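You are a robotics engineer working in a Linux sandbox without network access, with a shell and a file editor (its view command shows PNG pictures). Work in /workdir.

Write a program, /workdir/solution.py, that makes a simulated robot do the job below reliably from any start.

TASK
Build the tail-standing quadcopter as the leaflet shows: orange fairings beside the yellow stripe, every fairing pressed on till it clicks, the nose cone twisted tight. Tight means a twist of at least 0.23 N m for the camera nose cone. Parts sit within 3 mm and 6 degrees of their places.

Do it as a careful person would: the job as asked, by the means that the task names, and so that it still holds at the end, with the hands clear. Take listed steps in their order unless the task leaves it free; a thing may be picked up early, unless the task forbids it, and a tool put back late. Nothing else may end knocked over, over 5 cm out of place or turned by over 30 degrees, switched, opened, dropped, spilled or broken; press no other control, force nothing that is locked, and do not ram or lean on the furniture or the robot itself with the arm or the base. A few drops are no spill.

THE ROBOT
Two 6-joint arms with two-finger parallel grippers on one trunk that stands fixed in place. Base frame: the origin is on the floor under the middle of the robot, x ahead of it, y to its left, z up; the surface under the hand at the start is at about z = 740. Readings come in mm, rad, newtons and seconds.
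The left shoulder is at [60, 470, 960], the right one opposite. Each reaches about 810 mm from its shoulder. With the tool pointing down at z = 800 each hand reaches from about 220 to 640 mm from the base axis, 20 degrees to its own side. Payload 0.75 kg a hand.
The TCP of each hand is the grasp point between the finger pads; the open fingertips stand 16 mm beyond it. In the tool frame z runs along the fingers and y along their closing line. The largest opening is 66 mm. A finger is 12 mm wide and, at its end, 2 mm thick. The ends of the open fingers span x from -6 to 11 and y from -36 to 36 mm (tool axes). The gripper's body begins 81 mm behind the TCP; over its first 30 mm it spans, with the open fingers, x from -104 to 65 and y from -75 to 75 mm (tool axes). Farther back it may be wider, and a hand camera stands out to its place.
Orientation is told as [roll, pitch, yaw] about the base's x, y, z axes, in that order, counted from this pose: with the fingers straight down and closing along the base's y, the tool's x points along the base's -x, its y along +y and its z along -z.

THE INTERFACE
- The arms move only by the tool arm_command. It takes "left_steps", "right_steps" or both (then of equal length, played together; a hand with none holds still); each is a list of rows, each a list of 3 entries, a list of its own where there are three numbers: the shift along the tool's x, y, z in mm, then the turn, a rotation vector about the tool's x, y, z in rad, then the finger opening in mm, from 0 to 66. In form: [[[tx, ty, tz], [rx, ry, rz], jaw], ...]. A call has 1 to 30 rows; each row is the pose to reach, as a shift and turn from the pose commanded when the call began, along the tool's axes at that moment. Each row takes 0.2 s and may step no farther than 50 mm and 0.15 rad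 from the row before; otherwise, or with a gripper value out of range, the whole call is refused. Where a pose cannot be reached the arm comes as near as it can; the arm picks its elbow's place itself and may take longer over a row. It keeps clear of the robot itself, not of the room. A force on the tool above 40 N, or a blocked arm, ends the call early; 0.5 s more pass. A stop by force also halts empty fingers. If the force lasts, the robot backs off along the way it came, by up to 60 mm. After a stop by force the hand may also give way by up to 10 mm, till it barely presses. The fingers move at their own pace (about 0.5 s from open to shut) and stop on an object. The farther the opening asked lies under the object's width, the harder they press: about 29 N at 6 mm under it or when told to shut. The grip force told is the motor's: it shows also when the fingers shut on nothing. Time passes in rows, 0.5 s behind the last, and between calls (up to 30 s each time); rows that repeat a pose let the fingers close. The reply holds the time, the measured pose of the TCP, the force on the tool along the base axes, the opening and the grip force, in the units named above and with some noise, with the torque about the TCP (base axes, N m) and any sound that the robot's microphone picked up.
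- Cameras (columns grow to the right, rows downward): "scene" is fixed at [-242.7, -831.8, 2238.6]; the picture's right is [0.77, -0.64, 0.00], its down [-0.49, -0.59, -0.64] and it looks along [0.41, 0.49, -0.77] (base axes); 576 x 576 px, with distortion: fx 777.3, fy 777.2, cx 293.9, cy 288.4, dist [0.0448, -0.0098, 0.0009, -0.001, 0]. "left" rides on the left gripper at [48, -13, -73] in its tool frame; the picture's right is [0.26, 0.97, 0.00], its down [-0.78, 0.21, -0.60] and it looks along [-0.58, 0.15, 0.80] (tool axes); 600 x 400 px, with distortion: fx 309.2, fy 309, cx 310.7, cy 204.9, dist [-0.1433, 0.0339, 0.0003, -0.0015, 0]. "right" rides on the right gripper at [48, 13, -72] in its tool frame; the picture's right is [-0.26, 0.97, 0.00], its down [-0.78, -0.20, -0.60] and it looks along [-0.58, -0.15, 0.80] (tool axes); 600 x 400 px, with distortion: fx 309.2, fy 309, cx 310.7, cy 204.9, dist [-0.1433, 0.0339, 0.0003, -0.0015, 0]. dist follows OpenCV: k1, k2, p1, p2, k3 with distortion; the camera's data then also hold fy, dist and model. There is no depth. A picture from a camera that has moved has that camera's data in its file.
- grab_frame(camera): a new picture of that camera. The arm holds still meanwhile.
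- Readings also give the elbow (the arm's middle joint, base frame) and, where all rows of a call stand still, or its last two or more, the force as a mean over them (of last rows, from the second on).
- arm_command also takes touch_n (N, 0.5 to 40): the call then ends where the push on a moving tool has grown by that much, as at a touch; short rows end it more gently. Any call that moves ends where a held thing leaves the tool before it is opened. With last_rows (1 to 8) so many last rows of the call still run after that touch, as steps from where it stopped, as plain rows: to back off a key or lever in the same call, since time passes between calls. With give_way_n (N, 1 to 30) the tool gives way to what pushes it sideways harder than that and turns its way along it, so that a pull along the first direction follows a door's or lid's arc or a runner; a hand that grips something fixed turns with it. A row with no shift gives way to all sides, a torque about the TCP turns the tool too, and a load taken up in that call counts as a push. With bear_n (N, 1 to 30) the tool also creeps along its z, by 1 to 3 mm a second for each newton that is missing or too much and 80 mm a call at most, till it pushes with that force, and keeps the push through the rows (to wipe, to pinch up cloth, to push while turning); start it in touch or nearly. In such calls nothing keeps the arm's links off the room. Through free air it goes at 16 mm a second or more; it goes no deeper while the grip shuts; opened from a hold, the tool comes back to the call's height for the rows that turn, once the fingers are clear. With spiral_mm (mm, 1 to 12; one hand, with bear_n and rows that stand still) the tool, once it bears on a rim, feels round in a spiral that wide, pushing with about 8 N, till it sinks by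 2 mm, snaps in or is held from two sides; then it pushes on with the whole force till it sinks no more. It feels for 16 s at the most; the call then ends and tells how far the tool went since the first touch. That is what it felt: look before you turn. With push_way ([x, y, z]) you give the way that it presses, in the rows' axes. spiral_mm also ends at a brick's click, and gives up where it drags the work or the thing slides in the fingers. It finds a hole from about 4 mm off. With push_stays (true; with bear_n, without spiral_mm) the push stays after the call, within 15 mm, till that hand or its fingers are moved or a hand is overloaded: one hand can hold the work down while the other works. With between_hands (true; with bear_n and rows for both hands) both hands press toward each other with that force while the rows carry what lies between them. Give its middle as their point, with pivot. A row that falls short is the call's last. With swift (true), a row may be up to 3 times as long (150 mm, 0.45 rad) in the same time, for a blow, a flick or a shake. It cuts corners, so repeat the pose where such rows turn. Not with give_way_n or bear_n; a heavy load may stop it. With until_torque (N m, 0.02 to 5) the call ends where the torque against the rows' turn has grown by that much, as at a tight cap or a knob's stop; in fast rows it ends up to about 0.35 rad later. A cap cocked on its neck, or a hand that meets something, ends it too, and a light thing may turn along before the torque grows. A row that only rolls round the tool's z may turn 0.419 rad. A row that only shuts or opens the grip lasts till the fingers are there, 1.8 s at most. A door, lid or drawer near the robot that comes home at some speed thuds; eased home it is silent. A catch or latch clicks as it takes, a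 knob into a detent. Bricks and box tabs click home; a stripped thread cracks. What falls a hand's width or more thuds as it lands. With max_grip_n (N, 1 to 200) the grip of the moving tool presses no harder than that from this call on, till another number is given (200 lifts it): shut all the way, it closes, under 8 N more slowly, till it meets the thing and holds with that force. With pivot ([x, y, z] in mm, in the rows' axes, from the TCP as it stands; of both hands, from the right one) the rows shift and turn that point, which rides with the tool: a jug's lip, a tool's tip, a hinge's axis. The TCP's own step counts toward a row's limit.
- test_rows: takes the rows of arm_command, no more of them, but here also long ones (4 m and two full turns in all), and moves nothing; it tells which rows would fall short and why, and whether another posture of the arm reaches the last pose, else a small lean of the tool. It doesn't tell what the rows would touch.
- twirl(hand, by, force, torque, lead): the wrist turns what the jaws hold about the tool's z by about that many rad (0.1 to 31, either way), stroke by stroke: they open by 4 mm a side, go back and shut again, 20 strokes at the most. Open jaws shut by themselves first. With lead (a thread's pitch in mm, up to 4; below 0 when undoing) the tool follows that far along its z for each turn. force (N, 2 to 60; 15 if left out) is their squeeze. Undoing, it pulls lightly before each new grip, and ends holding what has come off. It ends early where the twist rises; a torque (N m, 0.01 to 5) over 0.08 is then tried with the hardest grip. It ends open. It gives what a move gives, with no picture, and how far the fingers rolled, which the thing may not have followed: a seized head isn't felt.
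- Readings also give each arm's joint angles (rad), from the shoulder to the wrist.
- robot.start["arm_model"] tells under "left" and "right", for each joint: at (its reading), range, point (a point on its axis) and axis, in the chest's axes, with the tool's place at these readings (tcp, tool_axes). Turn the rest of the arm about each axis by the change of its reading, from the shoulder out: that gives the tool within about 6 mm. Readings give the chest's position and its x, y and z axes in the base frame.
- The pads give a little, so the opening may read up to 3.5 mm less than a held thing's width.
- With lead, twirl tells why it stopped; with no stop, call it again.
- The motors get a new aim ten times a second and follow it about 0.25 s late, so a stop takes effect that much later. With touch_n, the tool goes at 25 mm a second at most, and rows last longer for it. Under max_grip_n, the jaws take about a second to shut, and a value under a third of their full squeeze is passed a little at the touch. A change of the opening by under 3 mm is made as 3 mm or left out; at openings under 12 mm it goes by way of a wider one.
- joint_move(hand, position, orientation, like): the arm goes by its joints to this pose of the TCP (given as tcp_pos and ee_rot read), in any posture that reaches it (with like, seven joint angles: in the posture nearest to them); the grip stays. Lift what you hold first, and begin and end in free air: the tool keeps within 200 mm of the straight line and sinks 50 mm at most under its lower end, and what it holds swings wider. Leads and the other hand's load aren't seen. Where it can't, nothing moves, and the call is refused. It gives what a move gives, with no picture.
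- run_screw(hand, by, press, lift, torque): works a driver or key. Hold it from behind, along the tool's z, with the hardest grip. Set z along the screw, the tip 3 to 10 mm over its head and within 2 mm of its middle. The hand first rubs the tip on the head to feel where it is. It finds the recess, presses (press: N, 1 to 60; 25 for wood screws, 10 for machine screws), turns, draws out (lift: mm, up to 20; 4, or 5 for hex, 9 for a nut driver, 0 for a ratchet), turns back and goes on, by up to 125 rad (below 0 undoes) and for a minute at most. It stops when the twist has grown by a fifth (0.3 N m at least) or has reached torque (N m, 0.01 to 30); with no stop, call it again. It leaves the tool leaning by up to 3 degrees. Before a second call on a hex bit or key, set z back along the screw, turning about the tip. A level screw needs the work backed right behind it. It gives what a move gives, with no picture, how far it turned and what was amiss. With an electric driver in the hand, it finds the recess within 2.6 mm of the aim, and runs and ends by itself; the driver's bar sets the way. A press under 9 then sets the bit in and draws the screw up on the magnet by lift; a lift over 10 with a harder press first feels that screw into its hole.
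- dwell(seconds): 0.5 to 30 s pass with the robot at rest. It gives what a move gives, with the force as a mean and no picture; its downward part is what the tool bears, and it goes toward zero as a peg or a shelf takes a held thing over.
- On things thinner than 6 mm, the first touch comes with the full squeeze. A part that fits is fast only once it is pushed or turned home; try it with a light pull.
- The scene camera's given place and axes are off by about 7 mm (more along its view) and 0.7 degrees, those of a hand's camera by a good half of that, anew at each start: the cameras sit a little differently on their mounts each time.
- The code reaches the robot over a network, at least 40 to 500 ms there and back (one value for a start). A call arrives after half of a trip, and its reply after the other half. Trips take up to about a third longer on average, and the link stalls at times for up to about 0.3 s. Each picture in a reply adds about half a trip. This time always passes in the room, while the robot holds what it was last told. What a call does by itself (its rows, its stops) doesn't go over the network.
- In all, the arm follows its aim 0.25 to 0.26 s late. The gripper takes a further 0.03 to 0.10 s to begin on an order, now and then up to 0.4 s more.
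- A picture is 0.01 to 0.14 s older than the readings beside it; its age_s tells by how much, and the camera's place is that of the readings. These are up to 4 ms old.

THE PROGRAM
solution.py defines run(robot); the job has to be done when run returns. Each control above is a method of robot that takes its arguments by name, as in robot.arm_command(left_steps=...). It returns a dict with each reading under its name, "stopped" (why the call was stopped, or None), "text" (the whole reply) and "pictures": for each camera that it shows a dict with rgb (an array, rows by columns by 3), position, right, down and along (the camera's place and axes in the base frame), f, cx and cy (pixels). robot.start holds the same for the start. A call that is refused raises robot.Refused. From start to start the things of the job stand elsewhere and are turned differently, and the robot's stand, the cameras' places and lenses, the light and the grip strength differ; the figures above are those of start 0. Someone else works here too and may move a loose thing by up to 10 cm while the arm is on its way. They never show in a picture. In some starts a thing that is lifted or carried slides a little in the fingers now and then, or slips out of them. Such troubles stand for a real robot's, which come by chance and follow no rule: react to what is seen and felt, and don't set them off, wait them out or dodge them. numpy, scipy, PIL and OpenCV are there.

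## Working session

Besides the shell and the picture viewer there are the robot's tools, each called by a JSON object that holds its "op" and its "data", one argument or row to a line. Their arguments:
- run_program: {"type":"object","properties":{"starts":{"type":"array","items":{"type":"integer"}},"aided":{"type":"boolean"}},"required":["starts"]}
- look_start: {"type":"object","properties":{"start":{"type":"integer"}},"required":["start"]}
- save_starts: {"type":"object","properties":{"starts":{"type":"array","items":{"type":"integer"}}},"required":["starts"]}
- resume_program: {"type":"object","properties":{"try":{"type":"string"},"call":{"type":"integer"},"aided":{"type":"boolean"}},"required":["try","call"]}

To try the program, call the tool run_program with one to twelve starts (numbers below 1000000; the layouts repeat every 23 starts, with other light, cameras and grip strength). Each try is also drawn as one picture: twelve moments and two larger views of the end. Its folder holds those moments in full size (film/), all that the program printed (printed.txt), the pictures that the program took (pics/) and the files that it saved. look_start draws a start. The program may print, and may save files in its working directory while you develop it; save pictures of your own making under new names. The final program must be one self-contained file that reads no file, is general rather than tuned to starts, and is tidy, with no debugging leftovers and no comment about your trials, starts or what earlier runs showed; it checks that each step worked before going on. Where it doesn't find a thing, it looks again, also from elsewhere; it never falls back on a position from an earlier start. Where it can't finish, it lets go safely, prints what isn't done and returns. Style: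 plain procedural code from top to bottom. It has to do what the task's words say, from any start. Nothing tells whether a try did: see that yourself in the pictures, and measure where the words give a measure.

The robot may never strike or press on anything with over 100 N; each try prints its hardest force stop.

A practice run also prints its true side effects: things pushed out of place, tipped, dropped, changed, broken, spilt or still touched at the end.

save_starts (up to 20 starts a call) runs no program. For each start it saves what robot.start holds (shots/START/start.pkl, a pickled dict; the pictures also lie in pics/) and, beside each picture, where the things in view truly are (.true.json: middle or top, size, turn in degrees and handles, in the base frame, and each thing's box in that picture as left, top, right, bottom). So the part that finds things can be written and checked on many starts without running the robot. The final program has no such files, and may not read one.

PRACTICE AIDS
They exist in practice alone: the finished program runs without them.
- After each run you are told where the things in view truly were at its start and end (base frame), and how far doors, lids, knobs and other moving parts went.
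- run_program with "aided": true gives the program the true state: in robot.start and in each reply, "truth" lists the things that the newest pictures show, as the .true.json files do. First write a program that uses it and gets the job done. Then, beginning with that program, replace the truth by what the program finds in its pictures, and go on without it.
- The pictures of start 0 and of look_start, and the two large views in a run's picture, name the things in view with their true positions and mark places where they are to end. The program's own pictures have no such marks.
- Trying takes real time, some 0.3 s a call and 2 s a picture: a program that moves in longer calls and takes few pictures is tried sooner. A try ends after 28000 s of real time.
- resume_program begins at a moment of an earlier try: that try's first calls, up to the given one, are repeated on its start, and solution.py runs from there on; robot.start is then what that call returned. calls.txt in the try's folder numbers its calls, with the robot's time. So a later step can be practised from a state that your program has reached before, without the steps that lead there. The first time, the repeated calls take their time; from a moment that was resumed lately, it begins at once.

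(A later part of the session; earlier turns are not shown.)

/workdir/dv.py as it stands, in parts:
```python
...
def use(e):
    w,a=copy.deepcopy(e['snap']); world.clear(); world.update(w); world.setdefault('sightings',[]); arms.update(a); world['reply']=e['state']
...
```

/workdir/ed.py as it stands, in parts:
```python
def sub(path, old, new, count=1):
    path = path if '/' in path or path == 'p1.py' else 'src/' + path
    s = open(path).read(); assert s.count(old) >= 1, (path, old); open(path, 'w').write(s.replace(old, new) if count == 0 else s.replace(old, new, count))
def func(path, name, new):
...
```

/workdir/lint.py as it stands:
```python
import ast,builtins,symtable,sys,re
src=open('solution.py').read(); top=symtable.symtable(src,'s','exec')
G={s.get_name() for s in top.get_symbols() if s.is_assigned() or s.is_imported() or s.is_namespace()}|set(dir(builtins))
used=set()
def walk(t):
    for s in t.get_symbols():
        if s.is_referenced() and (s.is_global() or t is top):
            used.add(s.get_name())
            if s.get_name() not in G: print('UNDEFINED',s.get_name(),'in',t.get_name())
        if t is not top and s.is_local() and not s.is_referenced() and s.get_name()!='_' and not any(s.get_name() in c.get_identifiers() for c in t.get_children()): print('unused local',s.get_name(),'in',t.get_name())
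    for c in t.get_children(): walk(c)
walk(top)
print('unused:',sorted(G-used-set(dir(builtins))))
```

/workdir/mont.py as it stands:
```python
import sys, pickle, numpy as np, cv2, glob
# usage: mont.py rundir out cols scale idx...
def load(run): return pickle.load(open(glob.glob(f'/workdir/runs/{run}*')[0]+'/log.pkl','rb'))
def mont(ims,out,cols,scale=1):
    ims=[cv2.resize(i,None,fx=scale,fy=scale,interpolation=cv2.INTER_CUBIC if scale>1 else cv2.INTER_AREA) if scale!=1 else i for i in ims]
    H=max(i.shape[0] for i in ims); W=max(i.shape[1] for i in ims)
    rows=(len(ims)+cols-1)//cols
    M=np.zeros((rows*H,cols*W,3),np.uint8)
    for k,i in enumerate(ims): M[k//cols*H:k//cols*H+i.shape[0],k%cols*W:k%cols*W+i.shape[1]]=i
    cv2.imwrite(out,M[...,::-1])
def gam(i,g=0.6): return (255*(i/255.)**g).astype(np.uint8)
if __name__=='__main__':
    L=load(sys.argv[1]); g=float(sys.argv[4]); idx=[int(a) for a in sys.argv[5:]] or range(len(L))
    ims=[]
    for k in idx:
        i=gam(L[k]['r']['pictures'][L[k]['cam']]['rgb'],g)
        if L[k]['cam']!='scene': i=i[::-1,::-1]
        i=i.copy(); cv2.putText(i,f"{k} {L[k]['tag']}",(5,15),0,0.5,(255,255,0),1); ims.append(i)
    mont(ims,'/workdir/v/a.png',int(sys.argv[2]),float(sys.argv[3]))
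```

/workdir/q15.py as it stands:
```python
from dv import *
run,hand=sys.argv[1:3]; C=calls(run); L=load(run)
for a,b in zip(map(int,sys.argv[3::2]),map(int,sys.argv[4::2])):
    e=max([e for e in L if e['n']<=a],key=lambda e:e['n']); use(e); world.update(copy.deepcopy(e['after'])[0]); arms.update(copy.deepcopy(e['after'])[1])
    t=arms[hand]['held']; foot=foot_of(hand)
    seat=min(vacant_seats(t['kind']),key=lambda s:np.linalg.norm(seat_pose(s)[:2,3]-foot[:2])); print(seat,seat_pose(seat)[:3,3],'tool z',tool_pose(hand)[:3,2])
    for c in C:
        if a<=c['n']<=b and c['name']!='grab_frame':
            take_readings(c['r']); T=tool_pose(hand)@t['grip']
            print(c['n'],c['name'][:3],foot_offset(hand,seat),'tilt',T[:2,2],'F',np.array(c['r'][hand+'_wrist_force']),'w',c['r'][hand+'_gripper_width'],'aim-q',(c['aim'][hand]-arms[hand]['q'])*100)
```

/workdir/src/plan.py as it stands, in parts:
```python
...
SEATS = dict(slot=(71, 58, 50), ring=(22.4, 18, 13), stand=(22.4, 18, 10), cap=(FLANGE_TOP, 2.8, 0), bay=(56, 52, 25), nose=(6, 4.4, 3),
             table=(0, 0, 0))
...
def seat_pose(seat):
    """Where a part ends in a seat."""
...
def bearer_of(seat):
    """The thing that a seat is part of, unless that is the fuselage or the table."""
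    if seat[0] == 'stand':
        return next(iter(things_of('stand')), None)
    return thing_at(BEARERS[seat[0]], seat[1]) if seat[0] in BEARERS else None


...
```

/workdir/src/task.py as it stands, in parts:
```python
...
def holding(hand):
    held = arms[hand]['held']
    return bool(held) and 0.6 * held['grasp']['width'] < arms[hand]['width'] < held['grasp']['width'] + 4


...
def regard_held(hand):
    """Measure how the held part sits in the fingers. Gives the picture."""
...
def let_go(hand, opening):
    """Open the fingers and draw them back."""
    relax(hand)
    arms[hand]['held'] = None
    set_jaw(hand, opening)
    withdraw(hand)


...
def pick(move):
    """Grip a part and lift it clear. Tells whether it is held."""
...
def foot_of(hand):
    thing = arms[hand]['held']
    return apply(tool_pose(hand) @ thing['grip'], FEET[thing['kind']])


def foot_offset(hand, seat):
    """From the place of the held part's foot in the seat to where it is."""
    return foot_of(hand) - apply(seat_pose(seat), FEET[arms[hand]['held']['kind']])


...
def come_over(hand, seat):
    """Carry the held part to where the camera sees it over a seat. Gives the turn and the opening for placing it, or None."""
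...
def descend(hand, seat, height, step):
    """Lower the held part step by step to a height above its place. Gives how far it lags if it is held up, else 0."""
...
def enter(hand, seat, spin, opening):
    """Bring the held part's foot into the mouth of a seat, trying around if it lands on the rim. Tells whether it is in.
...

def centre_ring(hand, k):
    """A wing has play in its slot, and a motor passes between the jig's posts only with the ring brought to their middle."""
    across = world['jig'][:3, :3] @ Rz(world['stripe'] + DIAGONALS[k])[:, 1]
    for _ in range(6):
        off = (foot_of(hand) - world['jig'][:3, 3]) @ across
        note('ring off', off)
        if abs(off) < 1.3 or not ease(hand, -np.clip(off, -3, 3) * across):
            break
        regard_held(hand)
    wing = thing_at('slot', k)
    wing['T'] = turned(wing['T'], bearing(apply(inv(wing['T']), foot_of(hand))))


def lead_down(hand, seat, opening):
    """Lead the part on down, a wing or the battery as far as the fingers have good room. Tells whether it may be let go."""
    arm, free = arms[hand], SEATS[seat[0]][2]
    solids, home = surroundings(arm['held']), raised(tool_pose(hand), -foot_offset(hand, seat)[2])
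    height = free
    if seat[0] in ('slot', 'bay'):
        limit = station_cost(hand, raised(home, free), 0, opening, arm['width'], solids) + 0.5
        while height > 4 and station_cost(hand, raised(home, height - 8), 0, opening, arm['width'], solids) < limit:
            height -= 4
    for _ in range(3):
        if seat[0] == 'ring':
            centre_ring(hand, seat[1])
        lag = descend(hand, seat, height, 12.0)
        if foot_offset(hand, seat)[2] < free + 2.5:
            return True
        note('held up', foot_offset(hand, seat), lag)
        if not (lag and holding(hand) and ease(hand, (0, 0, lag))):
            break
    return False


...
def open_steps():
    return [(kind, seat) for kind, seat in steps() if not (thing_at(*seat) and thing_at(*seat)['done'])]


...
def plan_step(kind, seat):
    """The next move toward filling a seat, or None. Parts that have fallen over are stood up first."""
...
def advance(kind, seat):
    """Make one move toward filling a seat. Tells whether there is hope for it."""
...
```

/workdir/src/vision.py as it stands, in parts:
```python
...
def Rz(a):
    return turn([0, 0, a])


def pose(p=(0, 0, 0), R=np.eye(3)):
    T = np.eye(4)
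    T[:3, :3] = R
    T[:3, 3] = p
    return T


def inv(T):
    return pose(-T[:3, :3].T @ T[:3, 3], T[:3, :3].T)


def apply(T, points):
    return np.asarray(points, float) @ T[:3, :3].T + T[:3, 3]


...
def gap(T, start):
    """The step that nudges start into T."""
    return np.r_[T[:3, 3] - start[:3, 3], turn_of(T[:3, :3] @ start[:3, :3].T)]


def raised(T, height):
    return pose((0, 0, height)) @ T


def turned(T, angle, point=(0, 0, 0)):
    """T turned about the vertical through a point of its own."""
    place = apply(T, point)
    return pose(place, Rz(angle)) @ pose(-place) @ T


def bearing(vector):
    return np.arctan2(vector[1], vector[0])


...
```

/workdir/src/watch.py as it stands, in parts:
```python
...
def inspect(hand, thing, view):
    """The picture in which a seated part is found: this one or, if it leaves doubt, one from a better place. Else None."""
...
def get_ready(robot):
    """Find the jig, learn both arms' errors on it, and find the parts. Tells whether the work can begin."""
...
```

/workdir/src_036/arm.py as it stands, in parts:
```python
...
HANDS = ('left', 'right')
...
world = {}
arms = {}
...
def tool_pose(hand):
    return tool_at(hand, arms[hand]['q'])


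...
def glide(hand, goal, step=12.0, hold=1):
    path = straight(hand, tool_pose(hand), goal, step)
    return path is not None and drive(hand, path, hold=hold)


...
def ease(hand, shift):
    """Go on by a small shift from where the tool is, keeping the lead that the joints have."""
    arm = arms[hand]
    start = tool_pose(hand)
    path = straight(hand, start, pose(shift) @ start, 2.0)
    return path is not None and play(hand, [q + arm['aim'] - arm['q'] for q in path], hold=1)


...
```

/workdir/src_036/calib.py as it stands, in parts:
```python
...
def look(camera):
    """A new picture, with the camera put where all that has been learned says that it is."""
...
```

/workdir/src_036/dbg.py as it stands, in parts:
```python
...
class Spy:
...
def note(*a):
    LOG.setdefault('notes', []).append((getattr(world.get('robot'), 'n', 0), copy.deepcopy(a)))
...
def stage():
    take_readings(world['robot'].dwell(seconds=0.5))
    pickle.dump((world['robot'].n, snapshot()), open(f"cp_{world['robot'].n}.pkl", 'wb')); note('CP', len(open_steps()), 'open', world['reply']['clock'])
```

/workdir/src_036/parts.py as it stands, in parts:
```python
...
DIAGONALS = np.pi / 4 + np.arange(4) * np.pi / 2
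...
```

```bash
cd /workdir && cat dv.py | head -60; cat > q16.py <<'E'
from dv import *
import glob,re
for run in sys.argv[1:]:
    N=[l.split() for l in open('runs/%s/notes.txt'%run) if ' ring off ' in l]
    if not N: continue
    L=load(run); out=[]; last=0
    for l in N:
        n=int(l[0]); e=max([e for e in L if e['n']<=n],key=lambda e:e['n']); use(e); world.update(copy.deepcopy(e['after'])[0]); arms.update(copy.deepcopy(e['after'])[1])
        hand=[h for h in HANDS if arms[h]['held']][0]; foot=foot_of(hand)
        out.append(('\n   %d %s '%(n,hand[0]) if n-last>6 else '')+'%.1f@%.1f'%(float(l[3]),foot[2]-world['jig'][2,3]-55.5)); last=n
    print(run,' '.join(out))
E
python3 q16.py 034_start{70,71,72,81,84,85,86,90} 036_start{101,104,106,108,110,113,118}
```

```text
# offline access to the program's modules
import os,sys,glob
os.chdir('/workdir')
for f in ['head','vision','parts','arm','calib']+[x for x in ['hand','find','plan','watch','task'] if os.path.exists(f'src/{x}.py')]+['dbg']: exec(compile(open(f'/workdir/src/{f}.py').read(),f+'.py','exec'))
from mont import load, mont, gam
def use(e):
    w,a=copy.deepcopy(e['snap']); world.clear(); world.update(w); world.setdefault('sightings',[]); arms.update(a); world['reply']=e['state']
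def view_of(e,cal=None):
    use(e)
    if cal:
        for h in HANDS: arms[h]['errors']=cal[1][1][h]['errors']
        world['jig']=cal[1][0]['jig']
    c=e['cam']; v=make_view(e['r']['pictures'][c]); v['camera']=c
    if c in HANDS:
        v['q']=arms[c]['q'].copy(); v['T']=tool_pose(c)@camera_mount(c)
        if 'finger_free' in globals(): v['free']=finger_free(c,v)
    return v
def cp(path): return pickle.load(open(glob.glob('/workdir/runs/'+path)[0],'rb'))
def calls(run): return pickle.load(open(glob.glob(f'/workdir/runs/{run}*')[0]+'/calls.pkl','rb'))
def overlay(view,bodies,scale=2,box=None,g=0.6,colors=[(255,0,0),(0,255,0),(255,255,0),(0,255,255),(255,0,255)],hide=(),free=False):
    im=gam(view['rgb'].astype(np.uint8),g)
    if free: im=np.where(view['free'][...,None],im,(im*np.array([1,0.8,0.5])).astype(np.uint8))
    im=cv2.resize(im,None,fx=scale,fy=scale,interpolation=cv2.INTER_CUBIC)
    for i,(s,T) in enumerate(bodies):
        _,_,uv,n=visible_edges(view,s,T,list(bodies)+list(hide))
        for u in uv:
            p=((u+0.5)*scale-0.5).round().astype(int); cv2.circle(im,(int(p[0]),int(p[1])),1 if scale>=3 else 0,colors[i%len(colors)],-1)
    if box is not None:
        c,w,h=box; c=pixels_of(view,np.array(c,float)) if len(c)==3 else c
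        x0=int(np.clip(c[0]-w/2,0,view['rgb'].shape[1]-w)*scale); y0=int(np.clip(c[1]-h/2,0,view['rgb'].shape[0]-h)*scale); im=im[y0:y0+int(h*scale),x0:x0+int(w*scale)]
    if view.get('camera')!='scene': im=im[::-1,::-1]
    return np.ascontiguousarray(im)
def rectify(v,T,ur,vr,s=4,g=0.5,grid=10):
    # plane = T's x (columns) and y (rows)
    U,V=np.meshgrid(np.arange(ur[0],ur[1],1/s),np.arange(vr[0],vr[1],1/s)); P=np.stack([U,V,0*U],-1)
    im=gam(np.clip(sample(v['rgb'],pixels_of(v,apply(T,P))),0,255).astype(np.uint8),g)
    for u in range(int(np.ceil(ur[0]/grid)*grid),int(ur[1]),grid):
        for w in range(int(np.ceil(vr[0]/grid)*grid),int(vr[1]),grid): cv2.circle(im,(int((u-ur[0])*s),int((w-vr[0])*s)),2 if u==0 or w==0 else 1,(255,0,0),-1)
        if u%(2*grid)==0: cv2.putText(im,str(u),(int((u-ur[0])*s)-10,12),0,0.4,(0,0,255),1)
    for w in range(int(np.ceil(vr[0]/grid/2)*grid*2),int(vr[1]),2*grid): cv2.putText(im,str(w),(2,int((w-vr[0])*s)+4),0,0.4,(0,0,255),1)
    return im
def plot(panels,cols,out='v/a.png',W=420,H=330):
    ims=[]
    for title,series in panels:
        im=np.full((H,W,3),255,np.uint8); X=np.concatenate([s[0] for s in series]); Y=np.concatenate([s[1] for s in series])
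        x0,x1,y0,y1=X.min(),X.max(),Y.min(),Y.max(); f=lambda x,y:(int(30+(x-x0)/(x1-x0+1e-9)*(W-40)),int(H-20-(y-y0)/(y1-y0+1e-9)*(H-40)))
        cv2.line(im,f(x0,0),f(x1,0),(200,200,200)); cv2.line(im,f(0,y0),f(0,y1),(200,200,200))
        for s,c in zip(series,[(220,0,0),(0,150,0),(0,0,230),(0,0,0),(230,140,0),(160,0,160)]*3):
            for x,y in zip(s[0],s[1]): cv2.circle(im,f(x,y),2,c,-1)
            if len(s)>2: cv2.polylines(im,[np.array([f(x,y) for x,y in zip(s[0],s[1])])],False,c)
        cv2.putText(im,f'{title} x[{x0:.1f},{x1:.1f}] y[{y0:.1f},{y1:.1f}]',(5,14),0,0.45,(0,0,0),1); ims.append(im)
    mont(ims,out,cols)
034_start70 
   240 l 0.6@13.5 
   263 r -3.4@16.0 -4.2@11.8 -3.9@11.3 -4.2@11.0 -4.3@11.0 -3.8@11.0 
   299 r -2.4@15.5 -4.0@11.7 -2.0@9.8 0.1@8.9 
   332 r 1.5@12.9 1.5@9.9 0.6@9.5 
   364 r 1.0@16.1
034_start71 
   272 l 0.5@15.2 
   297 r 2.8@15.9 -1.8@5.3 -1.5@5.6 -1.1@7.0 
   339 l -2.2@15.9 -2.2@14.4 -2.1@14.1 -1.0@14.0 
   369 r 0.2@16.4
034_start72 
   246 r -0.3@16.9 
   269 r 0.1@16.7 
   306 r 1.4@16.3 3.4@11.8 2.3@10.6 -0.6@10.1 
   333 r -0.2@17.2
034_start81 
   255 l 1.7@16.4 1.4@14.6 2.3@11.7 -0.5@11.7 
   285 r 1.1@15.8 
   308 r 0.5@15.3 
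   332 r 0.4@14.8
034_start84 
   278 l -2.6@16.5 1.4@9.2 1.2@9.1 
   311 r 0.7@15.6 
   339 r -0.8@14.8 
   363 r 1.9@17.4 1.7@15.7 1.8@15.3 1.7@14.7 0.1@14.6
034_start85 
   232 l 2.3@17.4 -0.5@17.0 
   264 r 0.6@15.4 
   290 r 5.9@13.8 4.0@12.4 4.1@10.9 4.8@11.3 4.5@11.1 4.3@11.0 
   331 r -0.6@15.4
034_start86 
   241 r -0.4@14.9 
   281 r -4.3@15.6 -4.8@12.2 -2.0@11.9 -0.9@11.7 
   306 r 0.5@16.2 
   331 r 0.1@16.7
034_start90 
   240 l 1.3@16.7 2.3@13.0 0.8@12.3 
   265 r 0.4@13.2 
   286 r 1.3@17.3 2.6@12.1 -0.3@12.8 
   309 r 0.8@17.5
036_start101 
   322 l 3.0@17.4 4.2@11.7 4.4@11.1 4.7@11.0 4.8@10.8 4.7@10.9 
   356 l 6.8@16.1 6.4@12.1 4.0@11.9 3.7@11.6 4.3@11.6 4.4@11.5 
   396 l 6.5@16.1 5.5@13.4 3.7@13.4 3.6@12.4 4.0@12.7 4.2@12.6 
   434 l 4.7@15.8 5.4@11.8 3.6@11.7 4.6@11.9 4.6@12.1 4.5@12.0 
   475 l 4.4@16.5 5.8@11.7 4.2@11.8 4.5@11.2 4.5@11.1 4.8@11.0 
   513 l 4.3@15.5 4.6@11.9 4.6@11.5 4.8@11.4 5.0@11.3 4.7@11.2 
   550 l 4.0@15.2 3.9@11.9 2.2@9.7 0.2@9.5 
   579 r -2.0@14.4 -1.8@11.7 0.2@11.1 
   609 l 0.3@17.5 
   637 r 0.0@16.6
036_start104 
   274 l 1.5@17.7 3.4@14.5 -0.8@14.0 
   307 r -0.5@13.6 
   340 r 2.9@16.3 3.7@11.3 1.7@11.3 -0.1@10.6 
   371 r 1.0@16.2
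036_start106 
   295 l 0.9@15.5 
   342 r 0.3@16.7 
   378 r 4.5@14.1 2.6@9.9 0.7@9.4 
   407 r 0.9@16.5
036_start108 
   271 l 2.8@16.2 1.9@12.5 -0.0@12.4 
   306 r 2.0@17.1 -1.6@7.1 -2.5@7.8 -0.8@14.4 
   335 r 3.0@14.3 1.7@12.3 -0.5@12.3 
   363 r 1.0@15.7
036_start110 
   251 l 0.6@15.8 
   275 r -5.0@15.1 -2.3@11.1 -0.2@11.2 
   302 r 1.1@15.7 
   334 r 0.4@14.2
036_start113 
   326 l -1.6@16.2 0.8@14.9 
   354 r 0.8@13.6 
   376 r -0.9@17.1 
   406 r -0.4@16.0
036_start118 
   242 r 0.1@15.6 
   267 r 2.9@15.0 -0.7@8.5 
   292 r -0.0@17.4 
   320 r -0.4@16.4
```

```bash
cd /workdir && cat > /tmp/ed10.py <<'E'
from ed import *
func('task.py','centre_ring','''def centre_ring(hand, seat):
    """A wing has play in its slot, and a motor passes between the jig's posts only with the ring brought to their middle.

    The motor draws the ring across on a rising way, so that neither of them catches on a post."""
    across = world['jig'][:3, :3] @ Rz(world['stripe'] + DIAGONALS[seat[1]])[:, 1]
    for tries in range(5):
        descend(hand, seat, SEATS['ring'][2], 12.0)
        off = (foot_of(hand) - world['jig'][:3, 3]) @ across
        note('ring off', off, foot_offset(hand, seat)[2])
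        if abs(off) < 1.3 or tries == 4 or not glide(hand, raised(pose(-np.clip(off, -5, 5) * across) @ tool_pose(hand), 4), 2.0):
            break
        regard_held(hand)
        note('   drawn', (foot_of(hand) - world['jig'][:3, 3]) @ across, foot_offset(hand, seat)[2])
    wing = bearer_of(seat)
    wing['T'] = turned(wing['T'], bearing(apply(inv(wing['T']), foot_of(hand))))
''')
sub('task.py',"centre_ring(hand, seat[1])","centre_ring(hand, seat)")
E
python3 /tmp/ed10.py; cat > src/e41.py <<'E'

def old_centre(hand, seat, across):
    for _ in range(5):
        off = (foot_of(hand) - world['jig'][:3, 3]) @ across
        note('OLD off', off, foot_offset(hand, seat)[2])
        if abs(off) < 1.3 or not ease(hand, -np.clip(off, -3, 3) * across):
            break
        regard_held(hand)
@guarded
def run(robot):
    if not get_ready(Spy(robot)): return print('not ready')
    for _ in range(8):
        if len(open_steps()) <= 12: break
        advance(*open_steps()[0])
    stage()
    for k in (0, 3):
        seat = ('ring', k)
        move = plan_step('motor', seat)
        if not move or move['seat'] != seat: note('skip', k); continue
        hand = move['hand']
        if not pick(move): note('no pick'); break
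        st = come_over(hand, seat)
        if not (st and enter(hand, seat, *st)): note('no entry'); break
        across = world['jig'][:3, :3] @ Rz(world['stripe'] + DIAGONALS[k])[:, 1]
        for trial, side in enumerate((1, -1, 1, -1, 1, -1)):
            for _ in range(2):
                off = (foot_of(hand) - world['jig'][:3, 3]) @ across
                if off * side > 5: break
                glide(hand, raised(pose((6.3 * side - off) * across) @ tool_pose(hand), 16 - foot_offset(hand, seat)[2]), 2.0)
                regard_held(hand)
            note('TRIAL', k, hand, trial, (foot_of(hand) - world['jig'][:3, 3]) @ across, foot_offset(hand, seat)[2])
            if trial < 4: centre_ring(hand, seat)
            else: old_centre(hand, seat, across)
            if not holding(hand) or foot_offset(hand, seat)[2] > 21: break
        if holding(hand):
            centre_ring(hand, seat)
            thing = arms[hand]['held']; thing.update(T=seat_pose(seat), seat=seat, done=True)
            let_go(hand, st[1]); inspect(hand, thing, look(hand)); note('fitted', gap(thing['T'], seat_pose(seat)))
        else: break
E
./mk.sh dbg.py e41.py; python3 lint.py | grep -v "unused local"
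```

```text
unused: ['D', 'build', 'checkpoint', 'finger_shape', 'os', 'restore', 'run', 'sys', 'tag', 'truth', 'wrap']
```

{"op": "run_program", "data": {
  "starts": [101,70,85,120]
}}

```text
start 101: the program ran to its end; ended at 609 s after 324 calls; force stops 0; side effects: none; picture: runs/037_start101/film.png
truly, at the start (base frame, mm): wing middle [547.0, 124.0, 772.0], turned -3.0 degrees; wing motor middle [347.0, -91.0, 771.0], turned 18.0 degrees; wing middle [634.0, 211.0, 772.0], turned -13.0 degrees; wing motor middle [363.0, -142.0, 771.0], turned 18.0 degrees; wing middle [554.0, 297.0, 772.0], turned 14.0 degrees; wing motor middle [380.0, -194.0, 771.0], turned 18.0 degrees; wing middle [516.0, 413.0, 772.0], turned 26.0 degrees; wing motor middle [396.0, -245.0, 771.0], turned 18.0 degrees; blue battery middle [685.0, -176.0, 777.0], turned -63.0 degrees; white fairing middle [470.0, -224.0, 761.0], turned 1.0 degrees; white fairing middle [590.0, -372.0, 761.0], turned 9.0 degrees; orange fairing middle [645.0, -105.0, 761.0], turned 7.0 degrees; orange fairing middle [540.0, -293.0, 761.0], turned 15.0 degrees; camera nose cone middle [683.0, -249.0, 778.0], turned -107.0 degrees; striped fuselage middle [525.0, 0.0, 812.0], turned -90.0 degrees; motor stand middle [371.0, -168.0, 759.0], turned -72.0 degrees
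truly, at the end (base frame, mm): wing middle [569.0, 45.0, 838.0], turned 45.0 degrees; wing motor middle [582.0, 68.0, 828.0], turned 48.0 degrees; wing middle [634.0, 211.0, 772.0], turned -13.0 degrees; wing motor middle [589.0, -62.0, 811.0], turned -8.0 degrees; wing middle [569.0, -43.0, 838.0], turned -45.0 degrees; wing motor middle [379.0, -194.0, 771.0], turned 18.0 degrees; wing middle [516.0, 413.0, 772.0], turned 26.0 degrees; wing motor middle [396.0, -245.0, 771.0], turned 18.0 degrees; blue battery middle [685.0, -176.0, 777.0], turned -63.0 degrees; white fairing middle [470.0, -224.0, 761.0], turned 1.0 degrees; white fairing middle [590.0, -372.0, 761.0], turned 9.0 degrees; orange fairing middle [645.0, -105.0, 761.0], turned 7.0 degrees; camera nose cone middle [683.0, -249.0, 778.0], turned -107.0 degrees; striped fuselage middle [525.0, 1.0, 812.0], turned -90.0 degrees; motor stand middle [371.0, -168.0, 759.0], turned -72.0 degrees; leaflet middle [828.0, 120.0, 873.0], turned -80.0 degrees
real 792 {'joint_move': 1, 'arm_command': 613, 'grab_frame': 146, 'dwell': 1}

start 70: the program ran to its end; ended at 560 s after 333 calls; force stops 0; side effects: none; picture: runs/037_start70/film.png
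truly, at the start (base frame, mm): wing middle [577.0, 123.0, 772.0], turned -33.0 degrees; wing motor middle [320.0, -119.0, 771.0], turned 38.0 degrees; wing middle [485.0, 238.0, 772.0], turned 11.0 degrees; wing motor middle [353.0, -161.0, 771.0], turned 38.0 degrees; wing middle [579.0, 304.0, 772.0], turned -6.0 degrees; wing motor middle [386.0, -204.0, 771.0], turned 38.0 degrees; wing middle [567.0, 390.0, 772.0], turned 41.0 degrees; wing motor middle [419.0, -246.0, 771.0], turned 38.0 degrees; blue battery middle [641.0, -166.0, 777.0], turned -46.0 degrees; white fairing middle [512.0, -232.0, 761.0], turned 28.0 degrees; white fairing middle [647.0, -254.0, 761.0], turned 18.0 degrees; orange fairing middle [511.0, -145.0, 761.0], turned -5.0 degrees; orange fairing middle [514.0, -320.0, 761.0], turned -28.0 degrees; camera nose cone middle [744.0, -196.0, 778.0], turned -64.0 degrees; striped fuselage middle [525.0, 0.0, 812.0], turned -90.0 degrees; motor stand middle [370.0, -182.0, 759.0], turned -52.0 degrees
truly, at the end (base frame, mm): wing middle [577.0, 123.0, 772.0], turned -33.0 degrees; wing motor middle [583.0, 70.0, 829.0], turned 73.0 degrees; wing middle [485.0, 238.0, 772.0], turned 11.0 degrees; wing motor middle [586.0, -65.0, 822.0], turned 123.0 degrees; wing middle [567.0, 46.0, 838.0], turned 48.0 degrees; wing motor middle [386.0, -204.0, 771.0], turned 38.0 degrees; wing middle [567.0, -46.0, 838.0], turned -48.0 degrees; wing motor middle [419.0, -246.0, 771.0], turned 38.0 degrees; blue battery middle [641.0, -166.0, 777.0], turned -46.0 degrees; white fairing middle [512.0, -232.0, 761.0], turned 28.0 degrees; white fairing middle [647.0, -254.0, 761.0], turned 18.0 degrees; orange fairing middle [511.0, -145.0, 761.0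], turned -5.0 degrees; orange fairing middle [514.0, -320.0, 761.0], turned -28.0 degrees; camera nose cone middle [744.0, -196.0, 778.0], turned -64.0 degrees; striped fuselage middle [524.0, 0.0, 812.0], turned -90.0 degrees; motor stand middle [369.0, -183.0, 759.0], turned -52.0 degrees
real 754 {'joint_move': 1, 'arm_command': 591, 'grab_frame': 122, 'dwell': 0}

start 85: the program ran to its end; ended at 328 s after 154 calls; force stops 0; side effects: none; picture: runs/037_start85/film.png
truly, at the start (base frame, mm): wing middle [420.0, 103.0, 772.0], turned -12.0 degrees; wing motor middle [428.0, -108.0, 771.0], turned 17.0 degrees; wing middle [552.0, 138.0, 772.0], turned -2.0 degrees; wing motor middle [443.0, -160.0, 771.0], turned 17.0 degrees; wing middle [503.0, 277.0, 772.0], turned -18.0 degrees; wing motor middle [459.0, -212.0, 771.0], turned 17.0 degrees; wing middle [498.0, 412.0, 772.0], turned -24.0 degrees; wing motor middle [475.0, -263.0, 771.0], turned 17.0 degrees; blue battery middle [638.0, -130.0, 777.0], turned -70.0 degrees; white fairing middle [650.0, -237.0, 761.0], turned 8.0 degrees; white fairing middle [579.0, -232.0, 761.0], turned -38.0 degrees; orange fairing middle [577.0, -146.0, 761.0], turned -3.0 degrees; orange fairing middle [587.0, -302.0, 761.0], turned 1.0 degrees; camera nose cone middle [753.0, -171.0, 778.0], turned -65.0 degrees; motor stand middle [451.0, -186.0, 759.0], turned -73.0 degrees; striped fuselage middle [525.0, 0.0, 812.0], turned -90.0 degrees
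truly, at the end (base frame, mm): wing middle [420.0, 103.0, 772.0], turned -12.0 degrees; wing motor middle [428.0, -108.0, 771.0], turned 17.0 degrees; wing middle [569.0, -44.0, 838.0], turned -45.0 degrees; wing motor middle [443.0, -160.0, 771.0], turned 17.0 degrees; wing middle [569.0, 44.0, 838.0], turned 45.0 degrees; wing motor middle [459.0, -212.0, 771.0], turned 17.0 degrees; wing middle [498.0, 412.0, 772.0], turned -24.0 degrees; wing motor middle [475.0, -263.0, 771.0], turned 17.0 degrees; blue battery middle [638.0, -130.0, 777.0], turned -70.0 degrees; white fairing middle [650.0, -237.0, 761.0], turned 8.0 degrees; white fairing middle [579.0, -232.0, 761.0], turned -38.0 degrees; orange fairing middle [577.0, -146.0, 761.0], turned -3.0 degrees; orange fairing middle [587.0, -302.0, 761.0], turned 1.0 degrees; camera nose cone middle [753.0, -171.0, 778.0], turned -65.0 degrees; striped fuselage middle [525.0, 0.0, 812.0], turned -90.0 degrees; motor stand middle [451.0, -186.0, 759.0], turned -73.0 degrees
real 395 {'joint_move': 2, 'arm_command': 300, 'grab_frame': 63, 'dwell': 1}

start 120: the program ran to its end; ended at 494 s after 300 calls; force stops 0; side effects: none; picture: runs/037_start120/film.png
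truly, at the start (base frame, mm): wing middle [620.0, 151.0, 772.0], turned -18.0 degrees; wing motor middle [348.0, -184.0, 771.0], turned 29.0 degrees; wing middle [609.0, 235.0, 772.0], turned 4.0 degrees; wing motor middle [374.0, -232.0, 771.0], turned 29.0 degrees; wing middle [501.0, 263.0, 772.0], turned 11.0 degrees; wing motor middle [401.0, -279.0, 771.0], turned 29.0 degrees; wing middle [538.0, 354.0, 772.0], turned 2.0 degrees; wing motor middle [427.0, -326.0, 771.0], turned 29.0 degrees; blue battery middle [682.0, -186.0, 777.0], turned -64.0 degrees; white fairing middle [522.0, -156.0, 761.0], turned -19.0 degrees; white fairing middle [634.0, -365.0, 761.0], turned 27.0 degrees; orange fairing middle [618.0, -174.0, 761.0], turned -27.0 degrees; orange fairing middle [584.0, -258.0, 761.0], turned 24.0 degrees; camera nose cone middle [692.0, -262.0, 778.0], turned -86.0 degrees; motor stand middle [388.0, -255.0, 759.0], turned -61.0 degrees; striped fuselage middle [525.0, 0.0, 812.0], turned -90.0 degrees
truly, at the end (base frame, mm): wing middle [620.0, 151.0, 772.0], turned -18.0 degrees; wing motor middle [588.0, 65.0, 811.0], turned 55.0 degrees; wing middle [567.0, -46.0, 838.0], turned -48.0 degrees; wing motor middle [374.0, -232.0, 771.0], turned 29.0 degrees; wing middle [569.0, 45.0, 838.0], turned 46.0 degrees; wing motor middle [400.0, -279.0, 771.0], turned 29.0 degrees; wing middle [538.0, 354.0, 772.0], turned 2.0 degrees; wing motor middle [586.0, -66.0, 822.0], turned 28.0 degrees; blue battery middle [682.0, -186.0, 777.0], turned -64.0 degrees; white fairing middle [522.0, -156.0, 761.0], turned -19.0 degrees; white fairing middle [634.0, -365.0, 761.0], turned 27.0 degrees; orange fairing middle [618.0, -174.0, 761.0],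 turned -27.0 degrees; orange fairing middle [584.0, -258.0, 761.0], turned 24.0 degrees; camera nose cone middle [692.0, -262.0, 778.0], turned -86.0 degrees; striped fuselage middle [525.0, 0.0, 812.0], turned -90.0 degrees; motor stand middle [387.0, -255.0, 759.0], turned -61.0 degrees
real 662 {'joint_move': 1, 'arm_command': 519, 'grab_frame': 102, 'dwell': 0}
```

```bash
cd /workdir; for s in 101 70 85 120; do echo "== $s"; grep -h "TRIAL\|ring off\|drawn\|OLD\|skip\|no pick\|no entry\|!!\|fitted \[" runs/037_start$s/notes.txt | awk '{ if ($2=="TRIAL") printf "\n%s T k%s %s #%s %s@%s:", $1,$3,$4,$5,$6,$7; else if ($2=="ring") printf " %s@%s", $4,$5; else if ($2=="drawn") printf " (%s@%s)", $3,$4; else if ($2=="OLD") printf " o%s@%s", $4,$5; else printf "\n%s", $0 }'; echo; done; tail -30 runs/037_start85/notes.txt | cut -c1-200
```

```text
== 101

162 T k0 left #0 6.73@15.25: 5.55@15.05 (1.98@18.09) 2.42@11.28 (1.31@12.36) 1.31@12.36 (1.22@12.21) 1.22@12.21
173 T k0 left #1 -5.08@13.60: -5.08@13.60 (-0.46@16.02) -0.47@14.44
179 T k0 left #2 6.56@15.50: 7.02@13.35 (3.82@16.53) 3.74@12.94 (4.01@12.96) 4.01@12.96 (3.99@13.09) 3.99@13.09 (4.16@13.13) 4.16@13.13
193 T k0 left #3 3.72@13.49: 3.72@13.49 (3.80@14.51) 2.88@14.36 (-0.54@29.43) -2.47@15.63 (0.49@17.59) -0.11@19.16
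207 T k0 left #4 5.82@16.31: o5.82@16.31 o3.84@25.06 o-0.31@30.89 -2.86@25.35 (0.51@28.14) -1.81@25.40 (1.24@28.90) -1.02@26.37
228 fitted [0.00 0.00 0.00 0.00 0.00 0.00]
262 T k3 right #0 6.34@13.33: 6.34@13.33 (1.80@14.40) 0.71@13.29
267 T k3 right #1 -5.65@14.17: -5.52@13.02 (-0.46@17.13) 0.39@13.66
277 T k3 right #2 3.26@14.04: 4.45@13.47 (-0.91@15.51) -1.07@14.49
284 T k3 right #3 -5.52@14.18: -4.41@14.78 (0.86@19.56) 3.98@13.73 (-1.50@16.29) 0.64@15.95
298 T k3 right #4 8.67@13.98: o8.67@13.98 o8.20@12.30 o5.85@12.84 o4.01@12.48 o-1.27@6.16
310 T k3 right #5 -6.83@13.97: o-6.83@13.97 o-7.42@15.24 o-3.80@23.88 o0.04@26.73 2.90@20.73 (-1.03@22.01) -0.75@17.95
324 fitted [1.0 1.2 0.8 0.00 0.00 0.00]
== 70

177 T k0 left #0 6.76@14.49: 7.32@13.50 (4.28@14.98) 3.01@11.64 (0.13@13.69) 0.13@13.69
188 T k0 left #1 -4.70@12.93: -4.70@12.93 (1.67@14.67) 1.55@12.97 (0.48@14.49) -1.49@13.54 (3.82@15.87) 3.38@15.42 (-2.62@18.15) -3.20@13.08
205 T k0 left #2 6.14@15.43: 5.14@14.78 (1.87@16.05) 1.06@13.04
214 T k0 left #3 -3.77@13.86: -4.62@12.70 (-2.12@16.14) -3.38@16.52 (0.21@18.57) -0.96@18.89
225 T k0 left #4 6.45@16.11: o6.45@16.11 o3.64@24.97 o-0.81@29.66 -3.92@24.43 (0.61@27.67) -1.88@26.16 (0.50@28.43) -0.65@26.37
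246 fitted [0.00 0.00 0.00 0.00 0.00 0.00]
268 T k3 right #0 4.31@14.41: 5.71@12.88 (-0.71@14.49) -0.78@12.20
274 T k3 right #1 -7.00@14.24: -6.69@14.64 (-3.08@18.05) -2.05@11.44 (-1.52@12.58) -1.52@12.58 (-0.72@13.99) 0.65@13.47
288 T k3 right #2 5.31@12.87: 5.31@12.87 (-0.89@14.13) 0.68@15.21
294 T k3 right #3 -6.69@14.33: -5.56@14.74 (-1.34@17.08) 0.79@13.56
304 T k3 right #4 5.77@14.07: o5.77@14.07 o5.17@12.60 o3.78@12.30 o-1.75@2.23 o-2.15@3.51
316 T k3 right #5 -7.39@14.37: o-7.39@14.37 o-3.64@25.28 o0.69@30.39 4.44@24.51 (-0.57@27.13) 1.73@24.21 (-1.71@26.68) 0.81@24.64
333 fitted [-1.2 -1.2 10.8 0.00 0.00 0.00]
== 85

154 no pick
== 120

159 T k0 left #0 7.29@15.38: 5.48@15.93 (2.14@18.31) 1.11@10.65
169 T k0 left #1 -4.21@14.34: -4.17@13.65 (1.30@16.60) 2.09@17.02 (-3.87@20.76) -3.96@13.07 (3.92@15.39) 1.85@16.07 (-0.60@18.74) -0.22@12.90
185 T k0 left #2 6.68@14.12: 6.45@13.62 (4.09@15.34) 3.89@12.58 (0.75@15.42) 1.03@9.90
197 T k0 left #3 -5.93@13.94: -6.57@13.35 (-0.39@15.58) -0.26@15.97
204 T k0 left #4 5.51@15.17: o5.51@15.17 o1.90@19.50 o1.58@19.96 o-2.75@26.98 o-1.24@24.86 -3.91@24.46 (1.18@26.98) -0.59@25.28
220 fitted [-0.8 0.7 -0.8 -0.00 -0.00 0.00]
246 T k3 right #0 5.40@13.44: 5.40@13.44 (-1.44@14.50) -1.14@12.21
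252 T k3 right #1 -5.95@14.27: -5.93@13.28 (-1.01@17.00) 0.22@12.21
258 T k3 right #2 5.04@13.69: 5.04@13.69 (-2.43@15.12) -1.08@15.32
266 T k3 right #3 -5.59@14.25: -5.56@12.94 (-2.23@14.81) -1.26@13.01
273 T k3 right #4 7.32@13.56: o7.32@13.56 o7.44@12.01 o5.04@11.97 o-1.44@5.93 o-1.72@5.98
285 T k3 right #5 -6.21@14.08: o-6.21@14.08 o-4.95@17.94 o0.11@29.09 3.10@24.22 (0.35@26.37) 2.15@24.33 (-0.71@25.96) 0.70@24.39
300 fitted [-1.5 -0.20 10.1 -0.00 0.00 0.00]
112 fuselage [-0.4 -0.23 -0.24] 0.37 9.14
117 hover 3 [-2.1 -0.8 -8.3]
119 held wing [0.02 0.15 -0.04 0.01 0.00 0.00] 0.57 101.11
119 fuselage [-0.4 -0.04 -0.17] 0.41 35.64
119 probe (slot,3) 0 [0.3 -2.1 65.6] [-4.3 5.3 3.3]
122 hover 1 [1.9 2.0 -5.7]
124 held wing [-0.7 -0.05 0.3 0.00 0.00 0.00] 0.53 89.50
124 fuselage [-0.01 -0.24 -0.04] 0.37 29.72
124 probe (slot,3) 0 [1.8 1.7 65.6] [11.2 -11.1 6.4]
129 hover 3 [-1.0 1.0 -9.2]
131 held wing [0.3 0.19 -0.01 0.00 0.00 0.00] 0.56 87.78
131 fuselage [-0.06 -0.13 0.00] 0.44 44.26
131 probe (slot,3) 0 [-0.00 -0.24 62.2] [1.6 -0.9 2.9]
135 hover 2 [0.11 0.3 -3.7]
139 held wing [-0.23 -0.04 0.01 0.00 -0.00 -0.00] 0.59 84.28
139 fuselage [-0.5 0.4 -0.4] 0.30 9.75
139 probe (slot,3) 1 [-0.6 -0.5 56.1] [2.1 -2.5 3.3]
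140 release (slot,3) [-1.4 0.4 46.0]
144 travel 100 30.00
146 travel 100 30.00
148 seated wing (slot,3) [0.5 0.18 -0.5 0.01] 0.59 0.93 0.92
148 fitted (slot,3) True True [0.5 0.18 -0.5 0.00 0.00 0.01]
149 CP 12 open 311.40
149 travel 100 30.00
150 travel 100 30.00
153 recheck stand [1.1 1.1 -1.0 0.01] 0.31 0.75 1.00 0.45
153 recheck white [1.6 1.0 -0.25 -0.00] 0.28 0.49 1.00 1.00
153 seated motor (stand,0) [0.3 -0.11 0.02 -0.00] 0.36 1.00 0.34
153 not sighted motor
154 no pick
```

```bash
cd /workdir && python3 q15.py 037_start101 left 179 207; awk '$1>=179 && $1<=207' runs/037_start101/notes.txt | grep held | cut -c1-120
```

```text
('ring', 0) [586.82  67.21 816.91] tool z [ 0.08 -0.63 -0.77]
180 arm [-5.52  5.07 13.35] tilt [-0.01 -0.01] F [ 18.7 -10.1  -3.2] w 12.6 aim-q [ 0.41 -4.18 -0.97 -0.27  0.13 -0.1 ]
181 arm [-3.27  2.77 16.55] tilt [-0.01 -0.01] F [-17.8   9.4   1.1] w 12.6 aim-q [ 0.66 -5.09  3.27 -2.01 -2.56  2.72]
183 arm [-3.18  2.77 12.96] tilt [-0.01 -0.01] F [-12.    6.4   2.2] w 12.6 aim-q [-0.38 -1.11 -2.92 -0.07  0.71 -0.81]
184 arm [-2.99  2.64 13.13] tilt [ 0.   -0.02] F [-20.3  12.1  -0.1] w 12.6 aim-q [-0.38 -1.48 -0.35 -1.24 -1.76  1.13]
186 arm [-2.66  2.81 13.27] tilt [ 0.01 -0.03] F [-20.5  12.4   0.3] w 12.6 aim-q [-0.4  -1.51 -1.41 -1.35 -1.29  0.52]
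188 arm [-2.91  2.69 13.33] tilt [ 0.02 -0.03] F [-20.9  12.2   1.2] w 12.6 aim-q [-0.43 -1.79 -0.84 -1.43 -2.03  0.87]
190 arm [-1.11 -1.06 12.92] tilt [ 0.04 -0.04] F [-27.5  17.3   4.1] w 12.6 aim-q [-0.19 -6.37  8.13 -2.47 -7.09  4.23]
192 arm [-0.47 -2.1  12.87] tilt [ 0.06 -0.06] F [-27.6  18.9   4.6] w 12.6 aim-q [ -0.47  -7.2   10.47  -2.6  -10.35   5.32]
194 arm [-1.02 -1.52 13.99] tilt [ 0.07 -0.07] F [-21.4  13.2   0.3] w 12.6 aim-q [-0.86 -1.23 -1.12 -0.82 -4.89  0.87]
196 arm [-0.67 -1.69 14.18] tilt [ 0.07 -0.07] F [-16.8  10.7   3.8] w 12.6 aim-q [-0.18  0.23 -4.99 -0.12  0.28 -1.39]
197 arm [-0.36 -2.15 13.85] tilt [ 0.07 -0.07] F [-20.7  12.7   4.7] w 12.6 aim-q [-0.15 -0.2  -3.43 -0.26 -0.65 -1.03]
198 arm [ 0.57 -5.15 29.14] tilt [ 0.06 -0.06] F [-6.9  3.8 -1. ] w 12.6 aim-q [ 0.23 -0.43  2.87 -1.2  -4.8   1.58]
200 arm [ 1.33 -4.62 17.21] tilt [ 0.07 -0.06] F [ 2.  -1.2 -0.5] w 12.6 aim-q [-0.01 -2.77 -4.55  0.34  2.5  -1.89]
201 arm [ 2.79 -5.28 15.29] tilt [ 0.06 -0.05] F [17.4 -9.3  1.8] w 12.6 aim-q [-0.07 -1.88 -3.23  0.3   1.58 -0.73]
202 arm [ 3.23 -5.23 15.38] tilt [ 0.05 -0.05] F [ 3.3 -1.3  1.5] w 12.6 aim-q [-0.03 -1.62 -1.84 -0.19  0.37 -0.21]
203 arm [ 1.07 -3.04 17.33] tilt [ 0.06 -0.05] F [ 22.7 -11.8  -2.9] w 12.6 aim-q [-0.16  1.61 -6.38 -0.01  1.21 -0.78]
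205 arm [ 1.5  -3.47 18.92] tilt [ 0.05 -0.05] F [ 8.4 -4.7 -2.2] w 12.6 aim-q [ 0.03 -2.93 -3.12 -0.39  1.46 -0.56]
206 arm [-3.04  0.53 16.11] tilt [ 0.05 -0.05] F [ 22.3 -13.6  -2.2] w 12.6 aim-q [ -0.1    2.87 -13.65   0.51   5.54  -3.64]
179 held motor [-0.04 0.05 0.06 0.00 -0.00 -0.00] 0.60 79.34
182 held motor [0.00 -0.02 -0.01 -0.00 0.00 0.00] 0.63 78.48
185 held motor [-0.12 0.03 -0.16 0.01 0.02 0.00] 0.67 64.73
187 held motor [-0.02 -0.01 -0.02 -0.00 0.00 0.00] 0.67 65.85
189 held motor [-0.01 0.01 -0.03 0.00 0.00 0.00] 0.66 66.05
191 held motor [-1.6 0.8 0.04 0.06 0.11 0.00] 0.61 75.63
193 held motor [-0.3 0.10 -0.02 0.00 0.02 0.00] 0.64 80.57
195 held motor [0.3 0.11 -0.01 0.00 -0.02 -0.00] 0.64 83.70
199 held motor [0.3 -0.13 -0.02 -0.01 -0.02 -0.00] 0.56 92.90
204 held motor [0.02 0.10 0.01 0.01 -0.00 0.00] 0.62 83.78
207 held motor [0.05 0.02 -0.02 0.00 -0.00 -0.00] 0.63 83.53
```

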